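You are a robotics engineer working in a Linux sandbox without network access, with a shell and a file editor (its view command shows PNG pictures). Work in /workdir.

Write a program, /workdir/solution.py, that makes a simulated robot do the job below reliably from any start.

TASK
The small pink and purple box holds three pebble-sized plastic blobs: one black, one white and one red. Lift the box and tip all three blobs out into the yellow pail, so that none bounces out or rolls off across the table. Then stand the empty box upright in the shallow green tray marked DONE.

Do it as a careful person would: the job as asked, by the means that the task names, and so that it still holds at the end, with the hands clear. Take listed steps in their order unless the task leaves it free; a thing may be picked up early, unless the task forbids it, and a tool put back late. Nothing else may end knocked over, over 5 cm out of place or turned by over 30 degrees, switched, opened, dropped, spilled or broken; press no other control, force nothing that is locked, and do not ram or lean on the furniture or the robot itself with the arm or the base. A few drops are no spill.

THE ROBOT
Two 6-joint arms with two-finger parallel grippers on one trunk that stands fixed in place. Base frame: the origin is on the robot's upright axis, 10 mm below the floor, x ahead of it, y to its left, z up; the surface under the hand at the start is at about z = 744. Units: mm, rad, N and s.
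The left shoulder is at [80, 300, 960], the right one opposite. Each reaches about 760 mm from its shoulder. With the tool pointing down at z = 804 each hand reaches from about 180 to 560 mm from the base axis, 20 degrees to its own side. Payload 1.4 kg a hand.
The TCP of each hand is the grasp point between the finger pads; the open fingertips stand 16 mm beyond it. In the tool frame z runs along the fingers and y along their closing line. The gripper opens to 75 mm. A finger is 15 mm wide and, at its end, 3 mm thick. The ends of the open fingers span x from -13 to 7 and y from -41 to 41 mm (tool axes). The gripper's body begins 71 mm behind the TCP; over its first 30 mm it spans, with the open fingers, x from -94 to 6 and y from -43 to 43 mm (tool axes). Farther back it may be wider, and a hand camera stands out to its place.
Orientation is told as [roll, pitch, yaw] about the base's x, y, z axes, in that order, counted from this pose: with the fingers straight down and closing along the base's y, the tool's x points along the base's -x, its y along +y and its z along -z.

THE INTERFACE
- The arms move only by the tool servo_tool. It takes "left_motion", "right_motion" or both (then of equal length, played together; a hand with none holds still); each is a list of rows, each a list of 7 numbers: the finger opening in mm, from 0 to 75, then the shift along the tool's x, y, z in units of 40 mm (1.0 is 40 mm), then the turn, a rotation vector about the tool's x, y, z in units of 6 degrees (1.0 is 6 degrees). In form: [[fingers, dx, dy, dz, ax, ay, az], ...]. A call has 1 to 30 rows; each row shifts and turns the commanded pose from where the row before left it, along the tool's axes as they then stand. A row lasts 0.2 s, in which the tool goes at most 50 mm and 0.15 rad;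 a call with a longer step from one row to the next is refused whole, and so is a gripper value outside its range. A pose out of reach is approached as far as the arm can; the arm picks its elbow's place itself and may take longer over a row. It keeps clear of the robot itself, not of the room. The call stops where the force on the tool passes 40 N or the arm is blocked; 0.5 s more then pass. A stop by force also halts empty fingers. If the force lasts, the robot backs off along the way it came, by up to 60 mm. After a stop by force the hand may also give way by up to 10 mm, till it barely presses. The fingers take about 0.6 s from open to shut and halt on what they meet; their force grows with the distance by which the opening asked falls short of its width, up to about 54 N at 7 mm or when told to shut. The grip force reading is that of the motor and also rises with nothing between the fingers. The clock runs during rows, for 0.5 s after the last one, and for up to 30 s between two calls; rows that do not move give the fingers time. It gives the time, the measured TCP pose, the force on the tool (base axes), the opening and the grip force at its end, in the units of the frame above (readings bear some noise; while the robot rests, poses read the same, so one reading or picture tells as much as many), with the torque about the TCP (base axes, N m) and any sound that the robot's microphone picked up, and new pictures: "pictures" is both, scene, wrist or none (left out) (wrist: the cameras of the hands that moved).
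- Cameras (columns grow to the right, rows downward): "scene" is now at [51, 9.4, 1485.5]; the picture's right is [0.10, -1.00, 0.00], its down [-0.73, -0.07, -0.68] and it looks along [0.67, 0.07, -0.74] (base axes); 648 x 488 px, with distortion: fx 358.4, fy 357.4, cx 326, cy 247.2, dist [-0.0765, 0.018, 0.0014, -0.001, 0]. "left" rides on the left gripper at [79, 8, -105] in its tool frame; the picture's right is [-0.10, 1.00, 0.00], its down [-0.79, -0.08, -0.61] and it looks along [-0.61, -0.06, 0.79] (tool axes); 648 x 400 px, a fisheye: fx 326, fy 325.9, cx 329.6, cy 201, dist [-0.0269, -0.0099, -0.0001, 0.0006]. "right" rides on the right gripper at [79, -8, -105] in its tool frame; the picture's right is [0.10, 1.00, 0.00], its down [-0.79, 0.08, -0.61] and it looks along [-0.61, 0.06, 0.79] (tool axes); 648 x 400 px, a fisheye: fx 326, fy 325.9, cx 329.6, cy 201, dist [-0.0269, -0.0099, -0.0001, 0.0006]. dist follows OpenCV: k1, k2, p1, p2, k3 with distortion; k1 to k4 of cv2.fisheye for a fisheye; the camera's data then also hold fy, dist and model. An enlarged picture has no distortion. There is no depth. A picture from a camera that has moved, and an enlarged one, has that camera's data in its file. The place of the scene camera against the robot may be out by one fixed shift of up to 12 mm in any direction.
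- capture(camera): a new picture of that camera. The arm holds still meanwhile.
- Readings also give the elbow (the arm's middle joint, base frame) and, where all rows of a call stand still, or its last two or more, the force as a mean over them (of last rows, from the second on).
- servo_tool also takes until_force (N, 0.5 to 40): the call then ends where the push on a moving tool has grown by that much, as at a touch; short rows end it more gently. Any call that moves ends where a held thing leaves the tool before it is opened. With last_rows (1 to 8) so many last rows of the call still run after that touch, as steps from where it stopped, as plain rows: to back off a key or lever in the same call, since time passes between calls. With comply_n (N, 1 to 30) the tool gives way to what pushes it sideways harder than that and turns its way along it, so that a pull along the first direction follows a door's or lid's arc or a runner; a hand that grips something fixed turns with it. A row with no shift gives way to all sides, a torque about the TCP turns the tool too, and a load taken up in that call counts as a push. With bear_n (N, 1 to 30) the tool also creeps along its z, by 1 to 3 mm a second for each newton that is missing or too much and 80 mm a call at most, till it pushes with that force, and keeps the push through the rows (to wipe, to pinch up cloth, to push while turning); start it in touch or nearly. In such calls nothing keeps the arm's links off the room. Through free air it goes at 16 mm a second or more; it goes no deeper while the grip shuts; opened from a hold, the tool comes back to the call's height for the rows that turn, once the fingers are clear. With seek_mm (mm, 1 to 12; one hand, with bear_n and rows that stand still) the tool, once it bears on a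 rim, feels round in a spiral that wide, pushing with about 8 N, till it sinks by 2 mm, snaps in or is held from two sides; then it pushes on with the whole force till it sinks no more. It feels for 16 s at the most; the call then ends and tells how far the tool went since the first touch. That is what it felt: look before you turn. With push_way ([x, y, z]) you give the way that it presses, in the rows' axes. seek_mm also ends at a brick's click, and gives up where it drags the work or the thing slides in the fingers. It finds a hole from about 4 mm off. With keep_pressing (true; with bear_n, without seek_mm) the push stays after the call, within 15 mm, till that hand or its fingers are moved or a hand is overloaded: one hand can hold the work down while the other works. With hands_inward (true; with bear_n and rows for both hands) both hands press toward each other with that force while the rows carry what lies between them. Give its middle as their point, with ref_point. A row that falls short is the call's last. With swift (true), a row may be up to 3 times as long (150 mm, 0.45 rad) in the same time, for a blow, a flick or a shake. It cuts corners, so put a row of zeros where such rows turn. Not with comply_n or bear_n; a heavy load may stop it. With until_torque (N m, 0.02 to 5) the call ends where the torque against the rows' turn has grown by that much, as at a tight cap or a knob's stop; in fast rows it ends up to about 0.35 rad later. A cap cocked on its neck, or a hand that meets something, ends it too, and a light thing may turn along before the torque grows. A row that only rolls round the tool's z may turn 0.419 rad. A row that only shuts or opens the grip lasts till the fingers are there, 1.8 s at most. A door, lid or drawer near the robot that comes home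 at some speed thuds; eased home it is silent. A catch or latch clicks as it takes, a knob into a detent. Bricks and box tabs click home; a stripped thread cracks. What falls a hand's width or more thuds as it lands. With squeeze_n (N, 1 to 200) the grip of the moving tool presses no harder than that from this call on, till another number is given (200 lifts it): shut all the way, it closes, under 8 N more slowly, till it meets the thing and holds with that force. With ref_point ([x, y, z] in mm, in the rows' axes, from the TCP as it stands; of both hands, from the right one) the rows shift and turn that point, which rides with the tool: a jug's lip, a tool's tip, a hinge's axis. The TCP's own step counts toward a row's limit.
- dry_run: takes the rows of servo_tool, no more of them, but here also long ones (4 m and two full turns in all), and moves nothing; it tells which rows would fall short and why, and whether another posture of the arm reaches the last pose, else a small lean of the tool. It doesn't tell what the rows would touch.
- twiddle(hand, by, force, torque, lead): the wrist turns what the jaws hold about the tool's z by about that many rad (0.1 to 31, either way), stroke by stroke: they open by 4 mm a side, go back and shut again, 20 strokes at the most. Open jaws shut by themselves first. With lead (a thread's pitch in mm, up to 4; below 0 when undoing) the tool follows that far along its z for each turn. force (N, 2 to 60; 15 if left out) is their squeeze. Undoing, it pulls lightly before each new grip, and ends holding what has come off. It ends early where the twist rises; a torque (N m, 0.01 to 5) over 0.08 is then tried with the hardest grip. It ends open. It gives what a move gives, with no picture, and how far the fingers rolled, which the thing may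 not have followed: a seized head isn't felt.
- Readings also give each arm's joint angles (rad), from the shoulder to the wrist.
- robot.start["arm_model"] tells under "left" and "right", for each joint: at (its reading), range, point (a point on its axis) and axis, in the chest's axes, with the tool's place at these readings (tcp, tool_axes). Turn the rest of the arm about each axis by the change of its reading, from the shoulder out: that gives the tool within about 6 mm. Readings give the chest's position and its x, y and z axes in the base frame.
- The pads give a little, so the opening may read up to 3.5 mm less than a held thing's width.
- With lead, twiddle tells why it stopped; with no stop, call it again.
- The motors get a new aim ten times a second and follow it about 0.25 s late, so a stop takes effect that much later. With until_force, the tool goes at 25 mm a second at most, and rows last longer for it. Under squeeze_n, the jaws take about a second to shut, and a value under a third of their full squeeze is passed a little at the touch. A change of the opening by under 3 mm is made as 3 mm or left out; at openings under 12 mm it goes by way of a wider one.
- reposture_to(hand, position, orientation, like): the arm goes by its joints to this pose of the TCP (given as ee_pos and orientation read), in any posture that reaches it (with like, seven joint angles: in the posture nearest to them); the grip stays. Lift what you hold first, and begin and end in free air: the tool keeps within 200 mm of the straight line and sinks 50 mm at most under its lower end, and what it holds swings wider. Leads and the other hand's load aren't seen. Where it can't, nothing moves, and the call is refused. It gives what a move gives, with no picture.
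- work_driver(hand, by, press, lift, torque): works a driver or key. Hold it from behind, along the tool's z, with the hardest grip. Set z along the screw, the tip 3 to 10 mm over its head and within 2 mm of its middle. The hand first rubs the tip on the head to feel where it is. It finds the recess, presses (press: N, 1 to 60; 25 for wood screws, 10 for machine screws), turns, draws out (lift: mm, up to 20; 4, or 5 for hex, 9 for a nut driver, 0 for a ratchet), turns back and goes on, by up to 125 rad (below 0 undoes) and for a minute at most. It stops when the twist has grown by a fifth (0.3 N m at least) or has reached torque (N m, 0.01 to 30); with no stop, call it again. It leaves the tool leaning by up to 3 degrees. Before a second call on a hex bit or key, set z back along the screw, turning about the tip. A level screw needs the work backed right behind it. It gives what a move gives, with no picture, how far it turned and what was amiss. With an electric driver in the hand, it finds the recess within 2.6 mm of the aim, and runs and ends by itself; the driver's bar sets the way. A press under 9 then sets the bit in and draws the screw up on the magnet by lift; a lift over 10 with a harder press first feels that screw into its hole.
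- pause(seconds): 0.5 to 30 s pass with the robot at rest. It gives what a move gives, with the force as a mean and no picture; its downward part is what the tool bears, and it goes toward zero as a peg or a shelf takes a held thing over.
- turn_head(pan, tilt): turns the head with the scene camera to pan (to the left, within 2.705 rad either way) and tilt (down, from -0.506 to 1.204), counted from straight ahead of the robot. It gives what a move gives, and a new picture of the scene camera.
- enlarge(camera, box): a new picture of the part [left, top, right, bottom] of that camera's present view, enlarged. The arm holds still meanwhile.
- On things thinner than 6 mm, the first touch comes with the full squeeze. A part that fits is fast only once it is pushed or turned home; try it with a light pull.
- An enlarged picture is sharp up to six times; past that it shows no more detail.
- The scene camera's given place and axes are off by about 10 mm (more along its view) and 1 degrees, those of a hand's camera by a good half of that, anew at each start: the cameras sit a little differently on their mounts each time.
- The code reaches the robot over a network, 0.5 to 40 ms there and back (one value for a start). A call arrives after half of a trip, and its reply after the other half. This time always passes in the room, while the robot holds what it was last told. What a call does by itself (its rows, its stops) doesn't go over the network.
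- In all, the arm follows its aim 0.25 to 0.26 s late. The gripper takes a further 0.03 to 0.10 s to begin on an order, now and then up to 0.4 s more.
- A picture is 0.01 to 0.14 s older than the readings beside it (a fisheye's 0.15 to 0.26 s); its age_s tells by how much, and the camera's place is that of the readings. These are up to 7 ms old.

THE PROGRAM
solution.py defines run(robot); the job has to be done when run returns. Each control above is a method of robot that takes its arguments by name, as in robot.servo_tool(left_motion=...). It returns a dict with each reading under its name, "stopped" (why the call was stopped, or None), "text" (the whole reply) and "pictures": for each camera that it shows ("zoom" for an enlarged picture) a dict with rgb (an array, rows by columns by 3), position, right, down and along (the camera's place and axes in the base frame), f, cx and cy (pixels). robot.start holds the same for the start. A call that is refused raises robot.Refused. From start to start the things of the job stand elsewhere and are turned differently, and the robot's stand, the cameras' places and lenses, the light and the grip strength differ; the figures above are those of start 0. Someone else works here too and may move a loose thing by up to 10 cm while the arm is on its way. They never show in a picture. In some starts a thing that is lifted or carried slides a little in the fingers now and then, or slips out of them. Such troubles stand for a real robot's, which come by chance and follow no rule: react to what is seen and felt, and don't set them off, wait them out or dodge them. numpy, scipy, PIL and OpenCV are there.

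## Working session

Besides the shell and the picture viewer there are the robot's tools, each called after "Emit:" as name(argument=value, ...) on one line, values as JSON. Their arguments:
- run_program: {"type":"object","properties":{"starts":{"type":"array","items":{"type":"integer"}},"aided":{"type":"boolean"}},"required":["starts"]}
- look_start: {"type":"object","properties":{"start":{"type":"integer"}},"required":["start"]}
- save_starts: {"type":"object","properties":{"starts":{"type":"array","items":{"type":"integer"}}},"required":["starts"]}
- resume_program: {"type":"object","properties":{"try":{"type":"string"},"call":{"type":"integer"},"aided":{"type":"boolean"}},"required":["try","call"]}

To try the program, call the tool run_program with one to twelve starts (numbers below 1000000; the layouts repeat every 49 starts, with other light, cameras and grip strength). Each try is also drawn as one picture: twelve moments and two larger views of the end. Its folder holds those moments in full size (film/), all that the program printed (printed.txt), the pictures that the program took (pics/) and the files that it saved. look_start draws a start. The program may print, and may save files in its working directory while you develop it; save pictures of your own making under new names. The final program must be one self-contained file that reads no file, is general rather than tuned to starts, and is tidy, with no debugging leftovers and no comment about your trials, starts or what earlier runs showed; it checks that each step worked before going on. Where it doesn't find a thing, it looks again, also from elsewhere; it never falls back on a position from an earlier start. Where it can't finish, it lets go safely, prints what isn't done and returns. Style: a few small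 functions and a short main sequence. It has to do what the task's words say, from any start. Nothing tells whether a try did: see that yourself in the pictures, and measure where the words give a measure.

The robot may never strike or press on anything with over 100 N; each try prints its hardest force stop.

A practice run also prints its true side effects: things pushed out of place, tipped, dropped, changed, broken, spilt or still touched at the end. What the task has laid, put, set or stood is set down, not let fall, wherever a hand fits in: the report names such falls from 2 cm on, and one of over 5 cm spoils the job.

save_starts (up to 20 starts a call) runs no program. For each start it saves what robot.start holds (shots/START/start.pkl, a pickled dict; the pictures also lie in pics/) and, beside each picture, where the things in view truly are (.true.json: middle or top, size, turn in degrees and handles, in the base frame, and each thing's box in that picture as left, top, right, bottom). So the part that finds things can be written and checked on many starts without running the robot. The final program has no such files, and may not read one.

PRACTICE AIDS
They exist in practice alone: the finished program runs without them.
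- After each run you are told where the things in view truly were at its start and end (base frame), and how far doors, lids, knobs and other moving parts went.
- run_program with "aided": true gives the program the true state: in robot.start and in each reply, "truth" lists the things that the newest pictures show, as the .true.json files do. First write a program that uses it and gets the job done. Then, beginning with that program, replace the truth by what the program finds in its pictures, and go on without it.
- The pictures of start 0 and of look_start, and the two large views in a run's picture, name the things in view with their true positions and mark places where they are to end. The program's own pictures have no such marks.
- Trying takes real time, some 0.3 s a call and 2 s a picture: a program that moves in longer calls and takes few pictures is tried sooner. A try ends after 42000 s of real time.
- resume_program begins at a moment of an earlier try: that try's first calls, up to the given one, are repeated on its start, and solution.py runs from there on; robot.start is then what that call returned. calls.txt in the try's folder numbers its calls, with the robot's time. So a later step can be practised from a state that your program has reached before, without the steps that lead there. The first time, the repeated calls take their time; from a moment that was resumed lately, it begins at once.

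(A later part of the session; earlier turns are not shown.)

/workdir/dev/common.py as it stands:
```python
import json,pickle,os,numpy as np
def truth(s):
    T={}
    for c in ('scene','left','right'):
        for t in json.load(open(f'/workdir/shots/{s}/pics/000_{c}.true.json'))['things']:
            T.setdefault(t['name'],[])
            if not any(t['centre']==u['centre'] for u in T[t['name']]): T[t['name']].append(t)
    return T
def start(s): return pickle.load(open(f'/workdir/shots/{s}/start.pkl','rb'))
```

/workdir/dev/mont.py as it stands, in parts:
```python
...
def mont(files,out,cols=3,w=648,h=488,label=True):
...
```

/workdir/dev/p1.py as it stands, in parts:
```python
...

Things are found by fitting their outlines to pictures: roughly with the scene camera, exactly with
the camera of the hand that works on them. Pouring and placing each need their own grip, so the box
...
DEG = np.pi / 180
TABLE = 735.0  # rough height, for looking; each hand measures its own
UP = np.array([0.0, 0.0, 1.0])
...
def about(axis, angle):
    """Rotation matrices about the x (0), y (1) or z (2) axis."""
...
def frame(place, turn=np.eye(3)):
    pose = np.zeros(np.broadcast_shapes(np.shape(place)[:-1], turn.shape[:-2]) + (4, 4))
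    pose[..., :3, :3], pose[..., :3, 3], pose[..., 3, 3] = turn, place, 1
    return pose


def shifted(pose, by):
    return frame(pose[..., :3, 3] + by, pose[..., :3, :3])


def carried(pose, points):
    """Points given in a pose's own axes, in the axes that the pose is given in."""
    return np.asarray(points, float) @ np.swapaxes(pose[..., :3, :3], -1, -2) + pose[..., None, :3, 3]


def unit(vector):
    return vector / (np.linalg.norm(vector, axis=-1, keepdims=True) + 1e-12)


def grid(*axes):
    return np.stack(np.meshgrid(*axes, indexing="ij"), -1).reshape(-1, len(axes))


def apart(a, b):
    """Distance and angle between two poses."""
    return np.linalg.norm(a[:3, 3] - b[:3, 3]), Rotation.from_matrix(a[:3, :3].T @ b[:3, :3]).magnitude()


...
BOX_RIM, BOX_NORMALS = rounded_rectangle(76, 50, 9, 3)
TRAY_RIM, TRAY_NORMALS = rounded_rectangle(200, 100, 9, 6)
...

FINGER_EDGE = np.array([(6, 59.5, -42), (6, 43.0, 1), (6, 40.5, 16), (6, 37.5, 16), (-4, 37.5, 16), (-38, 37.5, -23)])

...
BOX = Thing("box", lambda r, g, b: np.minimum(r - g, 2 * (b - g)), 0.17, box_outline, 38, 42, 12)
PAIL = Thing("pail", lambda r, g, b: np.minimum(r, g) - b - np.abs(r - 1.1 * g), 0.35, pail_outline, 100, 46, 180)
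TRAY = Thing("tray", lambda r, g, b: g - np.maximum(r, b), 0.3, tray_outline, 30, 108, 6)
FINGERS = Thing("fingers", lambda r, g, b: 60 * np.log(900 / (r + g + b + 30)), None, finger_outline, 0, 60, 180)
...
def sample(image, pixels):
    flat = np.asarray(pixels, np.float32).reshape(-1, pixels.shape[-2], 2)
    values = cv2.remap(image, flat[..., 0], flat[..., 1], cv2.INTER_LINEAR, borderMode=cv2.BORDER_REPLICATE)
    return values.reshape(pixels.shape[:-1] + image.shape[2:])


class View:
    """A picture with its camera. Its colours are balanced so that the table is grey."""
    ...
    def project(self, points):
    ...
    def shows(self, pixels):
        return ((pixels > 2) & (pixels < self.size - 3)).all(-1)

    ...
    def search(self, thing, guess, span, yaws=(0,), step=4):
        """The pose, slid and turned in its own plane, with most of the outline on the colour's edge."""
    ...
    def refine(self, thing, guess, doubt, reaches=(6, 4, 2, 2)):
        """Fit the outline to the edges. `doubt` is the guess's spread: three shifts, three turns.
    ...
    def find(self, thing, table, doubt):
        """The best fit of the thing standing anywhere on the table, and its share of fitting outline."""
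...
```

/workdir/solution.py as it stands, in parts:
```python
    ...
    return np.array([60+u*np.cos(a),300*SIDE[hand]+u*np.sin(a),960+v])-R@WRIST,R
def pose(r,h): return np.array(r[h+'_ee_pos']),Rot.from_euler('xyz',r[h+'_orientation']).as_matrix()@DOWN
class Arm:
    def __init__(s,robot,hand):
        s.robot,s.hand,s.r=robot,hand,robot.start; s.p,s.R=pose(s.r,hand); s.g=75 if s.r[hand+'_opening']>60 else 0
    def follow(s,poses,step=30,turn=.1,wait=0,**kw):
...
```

```bash
cd /workdir/dev && python3 - <<'E'
s=open('p1.py').read()
i=s.index('FINGER_EDGE = '); j=s.index('\n',i)
s=s[:i]+'FINGER_EDGE = np.array([(6, 58.8, -42), (6, 44.7, -7), (6, 40.2, 16.5), (6, 37.5, 16.5), (-5, 37.5, 15.5),\n                        (-36, 37.5, -27)])'+s[j:]
open('p1.py','w').write(s)
E
cat > p2.py <<'E'


# ---------------------------------------------------------------- the arms

class Setback(Exception):
    """A step did not work; look again and retry it."""


SIDE = {"left": 1, "right": -1}
DOWN = np.diag([-1.0, 1.0, -1.0])
UPPER_ARM, FOREARM, ELBOW_BEND, WRIST_LINK = 264.0, 252.2, 0.2402, 74.0
WRIST = np.array([-44.0, 0.0, -166.3])
OPEN = 75
# Balls (x, y, z, radius) that enclose the hand with its camera, and the box.
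HAND_BALLS = np.array([(86, 0, -114, 20), (45, 0, -116, 10), (-44, 0, -110, 35), (-44, 0, -166, 38), (-80, 0, -95, 18)]
                      + [(x, side * y, z, r) for side in (1, -1) for x, y, z, r in
                         ((-85, 48, -64, 13), (-3, 48, -58, 14), (-44, 44, -42, 15), (0, 38, 6, 6))], float)
BOX_BALLS = grid([-29, 0, 29], [-16, 16], [-9, -29], [11.0])


def tool_pose(place):
    """Pose of the tool from x, y, z, yaw, roll and its forward lean."""
    return frame(place[..., :3], about(2, place[..., 3]) @ about(0, place[..., 4]) @ about(1, -place[..., 5]) @ DOWN)


def tool_place(pose):
    return np.r_[pose[:3, 3], Rotation.from_matrix(pose[:3, :3] @ DOWN).as_euler("ZXY") * [1, 1, -1]]


def grip(lean):
    """The tool in the box's axes, across its width, with the fingers leaning that many degrees forward."""
    return tool_pose(np.array([0, 0, np.interp(lean, [-35, -20, 0], [-4, -10, -12]), 0, 0, lean * DEG]))


def shoulder(hand):
    return np.array([60.0, 300.0 * SIDE[hand], 960.0])


def posture(hand, tool):
    """The joints' slack (1 is ample, 0 is at a limit) and two balls round the wrist motor, for tool poses."""
    wrist = carried(tool, [WRIST])[..., 0, :]
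    x, y, z = np.moveaxis(wrist - shoulder(hand), -1, 0)
    swing = np.arctan2(y, x)
    axes = about(2, -swing) @ tool[..., :3, :3]
    sideways = np.arcsin(np.clip(axes[..., 1, 2], -1, 1))
    link = np.arctan2(axes[..., 0, 2], axes[..., 2, 2]) % (2 * np.pi)
    out, up = np.hypot(x, y) - 20 - WRIST_LINK * np.sin(link), z - WRIST_LINK * np.cos(link)
    stretch = np.hypot(out, up)
    bend = np.arccos(np.clip((stretch ** 2 - UPPER_ARM ** 2 - FOREARM ** 2) / (2 * UPPER_ARM * FOREARM), -1, 1))
    raised = np.arctan2(out, up) - np.arctan2(FOREARM * np.sin(bend), UPPER_ARM + FOREARM * np.cos(bend))
    pitch = link - raised - bend - ELBOW_BEND
    hinge = about(1, link)[..., 0]
    roll = np.arctan2((axes[..., 1] * hinge).sum(-1), (axes[..., 0] * hinge).sum(-1))
    slack = np.stack([(515 - stretch) / 30, (stretch - 150) / 50, (1.53 - abs(pitch)) / 0.15,
                      (1.4 - abs(sideways)) / 0.3, (2.05 - abs(roll)) / 0.25, (1.6 - abs(swing)) / 0.2], -1)
    motor = (about(2, swing) @ -hinge[..., None])[..., 0]
    return slack, wrist[..., None, :] + motor[..., None, :] * [[40], [75]]


class Arm:
    """One arm with its camera. Its poses are in terms of its own readings."""

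    def __init__(self, robot, hand):
        self.robot, self.hand, self.reading = robot, hand, robot.start
        self.aim = self.pose()
        self.fingers = OPEN
        self.load = self.lean = None  # the box in tool axes, and the lean of the grip on it
        self.offset = np.zeros(3)  # from the scene camera's places to this arm's
        self.mount, self.mount_fit = np.eye(4), 0.35  # corrects the camera's place on the tool
        self.white = View(robot.start["pictures"][hand]).white
        self.calibrate(robot.start["pictures"][hand])

    def pose(self):
        turn = Rotation.from_euler("xyz", self.reading[self.hand + "_orientation"]).as_matrix()
        return frame(self.reading[self.hand + "_ee_pos"], turn @ DOWN)

    def grips_box(self):
        return 44 < self.reading[self.hand + "_opening"] < 54

    def send(self, steps, **options):
        """Play steps (shift in mm, turn in rad, in tool axes). Tells why they were stopped, if they were."""
        rows = np.c_[[self.fingers] * len(steps), steps / np.repeat([40, 6 * DEG], 3)].tolist()
        for first in range(0, len(rows), 30):
            self.reading = self.robot.servo_tool(**{self.hand + "_motion": rows[first:first + 30]}, **options)
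            if self.reading["stopped"] or (self.load is not None and not self.grips_box()):
                self.aim = self.pose()
                break
        if self.load is not None and not self.grips_box():
            self.load = None
            raise Setback("the box slipped out of the fingers")
        return self.reading["stopped"]

    def follow(self, places, speed, **options):
        """Go through the places at that many mm a row, easing in and out."""
        places = np.array([tool_place(self.aim), *places])
        legs = np.diff(places, axis=0)
        lengths = np.maximum(np.linalg.norm(legs[:, :3], axis=1), 300 * np.linalg.norm(legs[:, 3:], axis=1))
        marks = np.r_[0, np.cumsum(lengths + 1e-6)]
        count = int(marks[-1] / speed) + 3
        paces = np.minimum(np.minimum(np.arange(count), np.arange(count)[::-1]) + 1, 3)
        stops = np.r_[0, np.cumsum(paces)] * marks[-1] / paces.sum()
        poses = tool_pose(np.stack([np.interp(stops, marks, column) for column in places.T], -1))
        steps = np.linalg.inv(poses[:-1]) @ poses[1:]
        self.aim = poses[-1]
        stopped = self.send(np.c_[steps[:, :3, 3], Rotation.from_matrix(steps[:, :3, :3]).as_rotvec()], **options)
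        # The soft joints rest off their aim; the next move makes up for most of that.
        self.aim = tool_pose(0.3 * tool_place(self.aim) + 0.7 * tool_place(self.pose()))
        if stopped and "until_force" not in options:
            raise Setback(f"the {self.hand} arm was stopped ({stopped})")
        return stopped

    def move(self, pose, speed=15, within=None):
        """Go straight to the pose; with `within`, correct until the readings are that many mm from it."""
        for _ in range(4):
            self.follow([tool_place(pose)], speed)
            if within is None or apart(pose, self.pose())[0] < within:
                return

    def set_fingers(self, opening):
        self.fingers = opening
        self.send(np.zeros((5, 6)), squeeze_n=25)

    def calibrate(self, picture):
        """Learn how the camera sits on the tool from where it sees the open fingers."""
        if self.mount_fit < 0.9 and self.reading[self.hand + "_opening"] > OPEN - 1:
            view = View(picture, self.white)
            guess = view.search(FINGERS, self.pose(), 26, step=2)
            seen, fit = view.refine(FINGERS, guess, (8, 8, 8, 0.008, 0.008, 0.008), (5, 4, 3, 2, 2))
            if fit > self.mount_fit:
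                self.mount, self.mount_fit = np.linalg.inv(seen) @ self.pose(), fit
            dbg("mount " + self.hand, view, FINGERS, seen, fit, self.pose())  #D

    def look(self):
        self.send(np.zeros((1, 6)), pictures="wrist")
        picture = self.reading["pictures"][self.hand]
        self.calibrate(picture)
        view = View(picture, self.white, self.pose() @ self.mount @ np.linalg.inv(self.pose()))
        if self.load is not None:
            self.check_load(view)
        return view

    def check_load(self, view):
        """Measure how the box lies in the fingers."""
        guess = view.search(BOX, self.pose() @ self.load, 15, step=3)
        seen, fit = view.refine(BOX, guess, (5, 5, 5, 0.08, 0.08, 0.08))
        dbg("load", view, BOX, seen, fit, self.pose() @ self.load)  #D
        if fit > 0.5:
            self.load = np.linalg.inv(self.pose()) @ seen

    def holding_at(self, box):
        """The tool pose that brings the held box to that pose."""
        return box @ np.linalg.inv(self.load)


# ---------------------------------------------------------------- the table and what is on it

CELL = 4
MAP_X, MAP_Y = np.arange(180, 920, CELL), np.arange(-640, 640, CELL)
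BLOCKED = 100.0


def penalty(slack):
    """Cost of the slacks along the last axis: none when ample, prohibitive below zero."""
    return (3 * np.clip(1 - slack, 0, None) ** 2 + BLOCKED * (slack < 0)).sum(-1)


def cells(points):
    return (points[..., 1::-1] - [MAP_Y[0], MAP_X[0]]) / CELL


def look_up(chart, points):
    index = np.clip(np.rint(cells(points)).astype(int), 0, [len(MAP_Y) - 1, len(MAP_X) - 1])
    return chart[index[..., 1], index[..., 0]]


def distance_to(mask):
    return CELL * cv2.distanceTransform(np.uint8(~mask), cv2.DIST_L2, 5)


class Room:
    """What the scene camera tells: where the things stand and where the table is bare."""

    def __init__(self, robot):
        self.robot, self.poses = robot, {}
        self.view = self.bare = self.clutter = None

    def update(self, reply, things):
        """Note where the picture shows the things; gives those that it shows."""
        self.view = View(reply["pictures"]["scene"])
        seen = []
        for thing in things:
            pose, fit = self.view.find(thing, TABLE, (30, 30, 15, 0.01, 0.01, 0.3))
            dbg("scene", self.view, thing, pose, fit, self.poses.get(thing))  #D
            if fit > 0.6:
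                sight = pose[:3, 3] - self.view.eye
                place = self.view.eye + sight * (TABLE + thing.height - self.view.eye[2]) / sight[2]
                self.poses[thing] = frame(place, about(2, np.arctan2(pose[1, 0], pose[0, 0])))
                seen.append(thing)
        return seen

    def glance(self, things):
        return self.update(self.robot.capture(camera="scene"), things)

    def survey(self, things):
        """Find the things, turning the head until all are seen, and chart the table."""
        missing = set(things)
        for pan, tilt in ((0.05, 0.98), (0.4, 0.9), (-0.4, 0.9), (0.0, 1.1)):
            missing -= set(self.update(self.robot.turn_head(pan=pan, tilt=tilt), things))
            if not missing:
                return self.chart(things)
        raise Setback("cannot see the " + " or the ".join(thing.name for thing in missing))

    def chart(self, things):
        """Chart how far each place is from anything but bare table, and from unknown coloured things."""
        pixels = self.view.project(grid(MAP_X, MAP_Y, [TABLE])).reshape(len(MAP_X), len(MAP_Y), 2)
        top = np.log(cv2.GaussianBlur(sample(self.view.rgb, pixels), (0, 0), 1) + 12)
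        light = top.mean(2)
        coloured = np.ptp(top, axis=2) > 0.2
        edged = np.hypot(*np.gradient(light)) > 0.09
        plain = cv2.morphologyEx(np.uint8(~coloured & ~edged & self.view.shows(pixels)), cv2.MORPH_OPEN, np.ones((5, 5)))
        labels = cv2.connectedComponents(plain)[1]
        ring = 75 * about(2, np.arange(0, 360, 10) * DEG)[..., 0]
        beside = np.concatenate([look_up(labels, self.poses[thing][:3, 3] + ring) for thing in things])
        table = np.isin(labels, np.flatnonzero(np.bincount(beside) > 4)) & (labels > 0)
        known = np.zeros(self.view.size[::-1], np.uint8)
        for thing in things:
            rim = {BOX: BOX_RIM, TRAY: TRAY_RIM, PAIL: unit(ring) * PAIL.radius}[thing]
            hull = self.view.project(carried(self.poses[thing], np.r_[rim, rim - thing.height * UP]))
            cv2.fillConvexPoly(known, cv2.convexHull(np.int32(np.rint(hull))), 1)
        known = sample(cv2.dilate(known, np.ones((9, 9))), pixels) > 0
        beyond_edge = np.maximum.accumulate(cv2.dilate(np.uint8(table), np.ones((1, 101))), axis=0)
        beyond_edge = cv2.erode(beyond_edge, np.ones((31, 1))) > 0
        unknown = np.uint8((np.ptp(top, axis=2) > 0.35) & beyond_edge & ~known)
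        self.bare = distance_to(~table)
        self.clutter = distance_to(cv2.morphologyEx(unknown, cv2.MORPH_OPEN, np.ones((7, 7))) > 0)
        self.top = top  #D

    def place(self, arm, thing):
        """Where the thing is for that arm."""
        return shifted(self.poses[thing], arm.offset)

    def beside(self, thing, points):
        """How far the points are from the thing, seen from above."""
        local = ((points - self.poses[thing][:3, 3]) @ self.poses[thing][:3, :3])[..., :2]
        if thing is PAIL:
            return np.linalg.norm(local, axis=-1) - PAIL.radius
        return np.linalg.norm(np.maximum(np.abs(local) - ((100, 50) if thing is TRAY else (38, 25)), 0), axis=-1)

    def strain(self, arm, tool, avoid, load=None, roomy=45):
        """Cost of tool poses: nearness to the joints' limits, the table, clutter and the things to avoid."""
        slack, motor = posture(arm.hand, tool)
        balls, radii = [motor, carried(tool, HAND_BALLS[:, :3])], [38, 38, *HAND_BALLS[:, 3]]
        if load is not None:
            balls, radii = balls + [carried(tool @ load, BOX_BALLS[:, :3])], [*radii, *BOX_BALLS[:, 3]]
        balls = np.concatenate(balls, -2) - arm.offset
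        heights = balls[..., 2] - TABLE

        def gap(beside, height):
            return (np.hypot(np.maximum(beside, 0), np.maximum(heights - height, 0)) - radii).min(-1, keepdims=True)

        gaps = [gap(self.beside(thing, balls), thing.height) / roomy for thing in avoid]
        clutter = np.maximum(gap(look_up(self.clutter, balls), 100) / 30, 0)
        return penalty(np.concatenate([slack, gap(0, 0) / 12, clutter, *gaps], -1))

    def route(self, arm, goal, avoid):
        """Places along an easy way to the goal: up, across by a detour if need be, and down."""
        start, end = tool_place(arm.aim), tool_place(goal)
        detours = np.arange(-180, 181, 60)
        dx, dy, rise, turned, leaned = grid(detours, detours, [0, 35, 70, 120, 160], [0.1, 0.5, 0.9], [0.2, 0.7]).T
        paths = start + np.array([0, 0, 0.5, 1, 1])[:, None] * (end - start) * np.ones((len(dx), 1, 1))
        paths[:, 2, :2] += np.c_[dx, dy]
        paths[:, 2, 3::2] = start[3::2] + np.c_[turned, leaned] * (end - start)[3::2]
        paths[:, 1:4, 2] = np.maximum(paths[:, 1:4, 2], min(start[2], end[2]) + rise[:, None])
        legs = np.diff(paths, axis=1)
        leg, share = np.divmod(np.r_[0.5, np.arange(1, 3.1, 0.125), 3.5], 1)
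        probes = paths[:, leg.astype(int)] + share[:, None] * legs[:, leg.astype(int)]
        strains = self.strain(arm, tool_pose(probes), avoid, arm.load)
        lengths = np.linalg.norm(legs * np.repeat([1, 100], 3), axis=-1).sum(1)
        best = np.argmin(strains.max(1) + 3 * strains.mean(1) + lengths / 300)
        log("route", arm.hand, dx[best], dy[best], rise[best], turned[best], leaned[best], strains[best].max().round(1))  #D
        if strains[best, 1:-1].max() > BLOCKED:
            raise Setback(f"no clear way for the {arm.hand} arm")
        return paths[best, 1:]


# ---------------------------------------------------------------- choosing grips and places

Way = namedtuple("Way", "cost arm lean box")  # a grip, and the pose of the box at which it is used
POURING_LEANS = (-35, -30, -25, -20, -15, -10, -5)
CARRYING_LEANS = (0, 10, 20, 30)
LOOK_HEIGHT = 70
LIP = np.array([-37.0, 0.0, 0.0])
# Stations of the pour: tilt in degrees, and mm of the lip past the pail's middle and above its rim.
# The blobs slide out backward, toward the hand, so the lip goes past the middle.
APPROACH = ((60, -70, 60), (80, -5, 32), (92, 22, 16))
POUR = ((100, 22, 12), (122, 22, 12))


def cheapest(ways):
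    return min(ways, key=lambda way: way.cost)


def tipped(pail, yaw, tilt, past, above):
    """The pose of the box at a station of the pour."""
    lip = pail[:3, 3] + about(2, yaw) @ [past, 0, above]
    return frame(lip, about(2, yaw) @ about(1, -tilt * DEG)) @ frame(-LIP)


def grip_costs(room, arm, lean, boxes, avoid=(PAIL, TRAY)):
    """Cost of taking or leaving the box at these poses with this grip."""
    tool = boxes @ grip(lean)
    return room.strain(arm, tool, avoid) + room.strain(arm, shifted(tool, LOOK_HEIGHT * UP), avoid) + abs(lean - 12) / 50


def ways_to_pour(room, arms):
    ways = []
    for arm in arms:
        pail = room.place(arm, PAIL)
        x, y, _ = pail[:3, 3] - shoulder(arm.hand)
        boxes = np.array([tipped(pail, np.arctan2(y, x), *station) for station in APPROACH + POUR])
        for lean in POURING_LEANS:
            ways.append(Way(room.strain(arm, boxes @ grip(lean), (PAIL, TRAY), roomy=25).max(), arm, lean, boxes[0]))
    return ways


def ways_to_stow(room, arms):
    along, yaw = grid(np.arange(-40, 41, 10), np.arange(0, 360, 10)).T
    askew = np.interp(np.abs((yaw + 90) % 180 - 90), [0, 10, 20, 30, 70, 80, 90], [0, 0.6, 2.5, 8, 8, 4, 2.5])
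    ways = []
    for arm in arms:
        boxes = room.place(arm, TRAY) @ frame(along[:, None] * [1, 0, 0] + 11 * UP, about(2, yaw * DEG))
        for lean in CARRYING_LEANS:
            costs = grip_costs(room, arm, lean, boxes, (PAIL,)) + askew + (along / 40) ** 2
            ways.append(Way(costs.min(), arm, lean, boxes[costs.argmin()]))
    return ways


def way_to_take(room, arm, lean, box=None):
    """The better of the two ways round to take the standing box with this grip."""
    boxes = (room.place(arm, BOX) if box is None else box) @ frame([0, 0, 0], about(2, np.array([0, np.pi])))
    costs = grip_costs(room, arm, lean, boxes)
    return Way(costs.min(), arm, lean, boxes[costs.argmin()])


def way_to_relay(room, firsts, seconds):
    """The first grip and bare place where the box is best left for one of the second grips."""
    spots = grid(np.arange(260, 640, 15), np.arange(-330, 400, 15), [TABLE + BOX.height])
    spots = spots[look_up(room.bare, spots) > BOX.radius + 12]
    if not len(spots):
        raise Setback("no bare place on the table to change the grip")
    cramped = penalty((look_up(room.bare, spots)[:, None, None] - BOX.radius - 12) / 40)
    boxes = frame(spots[:, None], about(2, np.arange(0, 360, 15) * DEG))

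    def costs(way):
        here = shifted(boxes, way.arm.offset)
        trip = np.linalg.norm(here[..., :2, 3] - way.box[:2, 3], axis=-1)
        return way.cost + grip_costs(room, way.arm, way.lean, here) + (trip / 400) ** 2

    onward = np.min([costs(way) for way in sorted(seconds, key=lambda way: way.cost)[:4]], axis=0)
    onward = np.minimum(onward, np.roll(onward, 12, axis=1)) + cramped
    ways = []
    for way in sorted(firsts, key=lambda way: way.cost)[:3]:
        total = costs(way) + onward
        ways.append(way._replace(cost=total.min(), box=shifted(boxes.reshape(-1, 4, 4)[total.argmin()], way.arm.offset)))
    return cheapest(ways)
E
cat > p3.py <<'E'


# ---------------------------------------------------------------- the steps of the job

STANDING = (15, 15, 15, 0.06, 0.06, 0.2)  # spread of a standing thing's pose in a hand's picture


def park(arm):
    """Lift the open hand clear and draw it back to its own side, out of the scene camera's way."""
    here = tool_place(arm.aim)
    rest = np.array([250, 400 * SIDE[arm.hand], 940, 0.45 * SIDE[arm.hand], 0, 0.1])
    if np.linalg.norm(here[:3] - rest[:3]) > 30:
        lifted = here + [0, 0, np.clip(TABLE + 160 - here[2], 30, None), 0, 0, 0]
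        arm.follow([lifted, rest], 40)


def spot_box(arm, guess):
    """Where the hand's camera sees the standing box."""
    view = arm.look()
    box, fit = view.refine(BOX, view.search(BOX, guess, 44, (-12, 0, 12)), STANDING)
    dbg("box", view, BOX, box, fit, guess)  #D
    if fit < 0.6:
        raise Setback("the box is not where it was")
    return box


def take(room, way):
    """Come over the standing box, aim with the hand's camera, grip it and lift it a little."""
    arm, hold = way.arm, grip(way.lean)
    arm.follow(room.route(arm, shifted(way.box @ hold, LOOK_HEIGHT * UP), (BOX, PAIL, TRAY)), 35)
    box = spot_box(arm, way.box)
    for _ in range(3):
        arm.move(box @ shifted(hold, 38 * UP), within=3)
        box, before = spot_box(arm, box), box
        if apart(box, before)[0] < 6:
            break
    arm.offset += (box - way.box)[:3, 3] * [0.7, 0.7, 1]
    arm.move(box @ hold, speed=8, within=2.5)
    arm.set_fingers(0)
    if not arm.grips_box():
        raise Setback("the fingers missed the box")
    arm.load, arm.lean = np.linalg.inv(hold), way.lean
    arm.move(shifted(arm.pose(), 25 * UP), speed=8)
    arm.look()


def lower_and_release(room, arm, box):
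    """Lower the box until it stands, open the fingers and lift them off it."""
    tool = arm.holding_at(box)
    for _ in range(3):
        arm.follow([tool_place(shifted(tool, -20 * UP))], 4, until_force=7)
        log("touch", arm.reading["stopped"], (arm.pose() - tool)[:3, 3], arm.reading[arm.hand + "_force"])  #D
        if (arm.pose() - tool)[2, 3] < 10:
            break
    room.poses[BOX] = shifted(box, -arm.offset)
    arm.load = None
    arm.set_fingers(64)
    arm.move(shifted(arm.pose(), LOOK_HEIGHT * UP), speed=12)
    arm.set_fingers(OPEN)


def set_down(room, way):
    arm = way.arm
    arm.follow(room.route(arm, shifted(arm.holding_at(way.box), 25 * UP), (PAIL, TRAY)), 25)
    arm.look()
    lower_and_release(room, arm, way.box)


def fetch(room, arms, ways_for):
    """Get the box into one of the grips that `ways_for` offers, changing the grip on the table if need be."""
    for _ in range(8):
        holder = next((arm for arm in arms if arm.load is not None), None)
        room.glance((PAIL, TRAY) if holder else (BOX, PAIL, TRAY))
        ways = [way for way in ways_for(room, arms) if way.cost < BLOCKED]
        log("ways", [(w.arm.hand[0], w.lean, round(float(w.cost), 1)) for w in ways])  #D
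        if not ways:
            raise Setback("neither arm reaches there")
        if holder:
            for way in ways:
                if way.arm is holder and way.lean == holder.lean:
                    return way
            set_down(room, way_to_relay(room, [Way(0, holder, holder.lean, holder.pose())], ways))
            continue
        direct = [way_to_take(room, way.arm, way.lean) for way in ways]
        direct = cheapest(first._replace(cost=first.cost + way.cost) for first, way in zip(direct, ways))
        relay = way_to_relay(room, [way_to_take(room, arm, lean) for arm in arms for lean in CARRYING_LEANS], ways)
        way = direct if direct.cost < relay.cost + 6 else way_to_take(room, relay.arm, relay.lean)
        log("take", way.arm.hand, way.lean, round(way.cost, 1), "direct", round(direct.cost, 1), "relay", round(relay.cost, 1))  #D
        if way.cost > BLOCKED:
            raise Setback("neither hand can get at the box")
        for arm in arms:
            if arm is not way.arm:
                park(arm)
        take(room, way)
    raise Setback("could not get a fitting grip on the box")


def empty_box(room, arms):
    way = fetch(room, arms, ways_to_pour)
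    arm, pail = way.arm, room.place(way.arm, PAIL)
    yaw = np.arctan2(way.box[1, 0], way.box[0, 0])
    arm.follow(room.route(arm, arm.holding_at(way.box), (PAIL, TRAY)), 20)
    for station in APPROACH + POUR[:1]:
        arm.move(arm.holding_at(tipped(pail, yaw, *station)), speed=10, within=3)
        view = arm.look()
        guess = view.search(PAIL, pail, 40) if station is APPROACH[0] else pail
        seen, fit = view.refine(PAIL, guess, (10, 10, 10, 0.04, 0.04, 0.001), (10, 6, 4, 2, 2))
        dbg("pail", view, PAIL, seen, fit, pail)  #D
        if fit > 0.3:
            pail = seen
    arm.move(arm.holding_at(tipped(pail, yaw, *POUR[0])), speed=5, within=3)
    arm.move(arm.holding_at(tipped(pail, yaw, *POUR[1])), speed=5)
    arm.look()
    arm.follow([tool_place(arm.holding_at(tipped(pail, yaw, *station))) for station in ((105, 22, 25), (85, 10, 40), APPROACH[0])], 12)
    arm.look()


def stow_box(room, arms):
    way = fetch(room, arms, ways_to_stow)
    arm, tray = way.arm, room.place(way.arm, TRAY)
    seat = np.linalg.inv(tray) @ way.box
    arm.follow(room.route(arm, shifted(arm.holding_at(way.box), LOOK_HEIGHT * UP), (PAIL, TRAY)), 25)
    for height in (42, 38):
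        view = arm.look()
        seen, fit = view.refine(TRAY, view.search(TRAY, tray, 44, (-6, 0, 6)), STANDING, (10, 6, 4, 2, 2))
        dbg("tray", view, TRAY, seen, fit, tray)  #D
        if fit > 0.3:
            tray = seen
        arm.move(arm.holding_at(tray @ shifted(seat, height * UP)), speed=10, within=3)
    lower_and_release(room, arm, tray @ seat)
    park(arm)


def run(robot):
    room, arms = Room(robot), [Arm(robot, hand) for hand in SIDE]
    for arm in arms:
        park(arm)
    room.survey((BOX, PAIL, TRAY))
    empty_box(room, arms)
    stow_box(room, arms)
E
cat > pd.py <<'E'


# ---- development harness
import pickle, traceback
np.set_printoptions(precision=1, suppress=True, linewidth=200)
_LOG, _REC, _CALLS, _LAST = [], [], [], {}
def log(*a): _LOG.append(f"[{len(_CALLS)}] " + " ".join(str(x) for x in a))
def dbg(tag, view, thing, pose, fit, guess):
    if pose is None: return log(tag, thing.name, "none")
    _REC.append((len(_CALLS), tag, thing.name, pose, fit, guess, view.eye, view.axes, view.white, view.pic))
    d = "" if guess is None else f"d={pose[:3,3]-guess[:3,3]} r={Rotation.from_matrix(pose[:3,:3]@guess[:3,:3].T).as_rotvec()/DEG}"
    if tag != "scene" or guess is None or fit < .7 or apart(pose, guess)[0] > 25: log(tag, thing.name, pose[:3, 3], f"fit={fit:.2f}", d)
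_vi = View.__init__
def _vinit(self, picture, *a, **k): self.pic = picture; _vi(self, picture, *a, **k)
View.__init__ = _vinit
class _Spy:
    def __init__(s, r): s._r = r; s.start = r.start; s.Refused = r.Refused
    def __getattr__(s, n):
        def f(**k):
            r = getattr(s._r, n)(**k)
            _CALLS.append((n, k, {a: b for a, b in r.items() if a not in ("pictures", "text")}))
            if r.get("stopped") and "until_force" not in k: log("STOPPED", r["stopped"])
            if r.get("heard"): log("HEARD", r["heard"])
            return r
        return f
_run = run
_print = print
def print(*a): log("PRINT", *a); _print(*a)
def run(robot):
    try: _run(_Spy(robot))
    except Exception: log(traceback.format_exc()); _print(_LOG[-1][-300:])
    open("log.txt", "w").write("\n".join(_LOG) + "\n"); pickle.dump((_REC, _CALLS), open("rec.pkl", "wb"))
E
cat > mk.sh <<'E'
cd /workdir/dev
if [ "$1" = final ]; then cat p1.py p2.py p3.py | grep -v '#D$' > ../solution.py; else cat p1.py p2.py p3.py pd.py $1 > ../solution.py; fi
cat p1.py p2.py p3.py pd.py > sol.py
E
sh mk.sh; cat > tmap.py <<'E'
from common import *; from sol import *; from mont import mont; import sys
ims=[]
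for s in map(int,sys.argv[1:]):
    d=start(s); r=Room(None); seen=r.update(d,(BOX,PAIL,TRAY)); r.chart(seen)
    im=np.clip(np.exp(r.top)*1.3,0,255).astype(np.uint8)
    for m,c in ((r.bare>0,(0,255,255)),(r.bare>54,(0,0,255)),(r.clutter==0,(255,0,0))):
        cv2.drawContours(im,cv2.findContours(np.uint8(m),cv2.RETR_LIST,cv2.CHAIN_APPROX_NONE)[0],-1,c,1)
    ims.append((s,im[::-1,::-1].copy()))
mont(ims,'v.png',4,440,255)
E
python3 tmap.py 0 1 2 3 4 6 10 12 17 25 31 45
```

```text
(no output)
```

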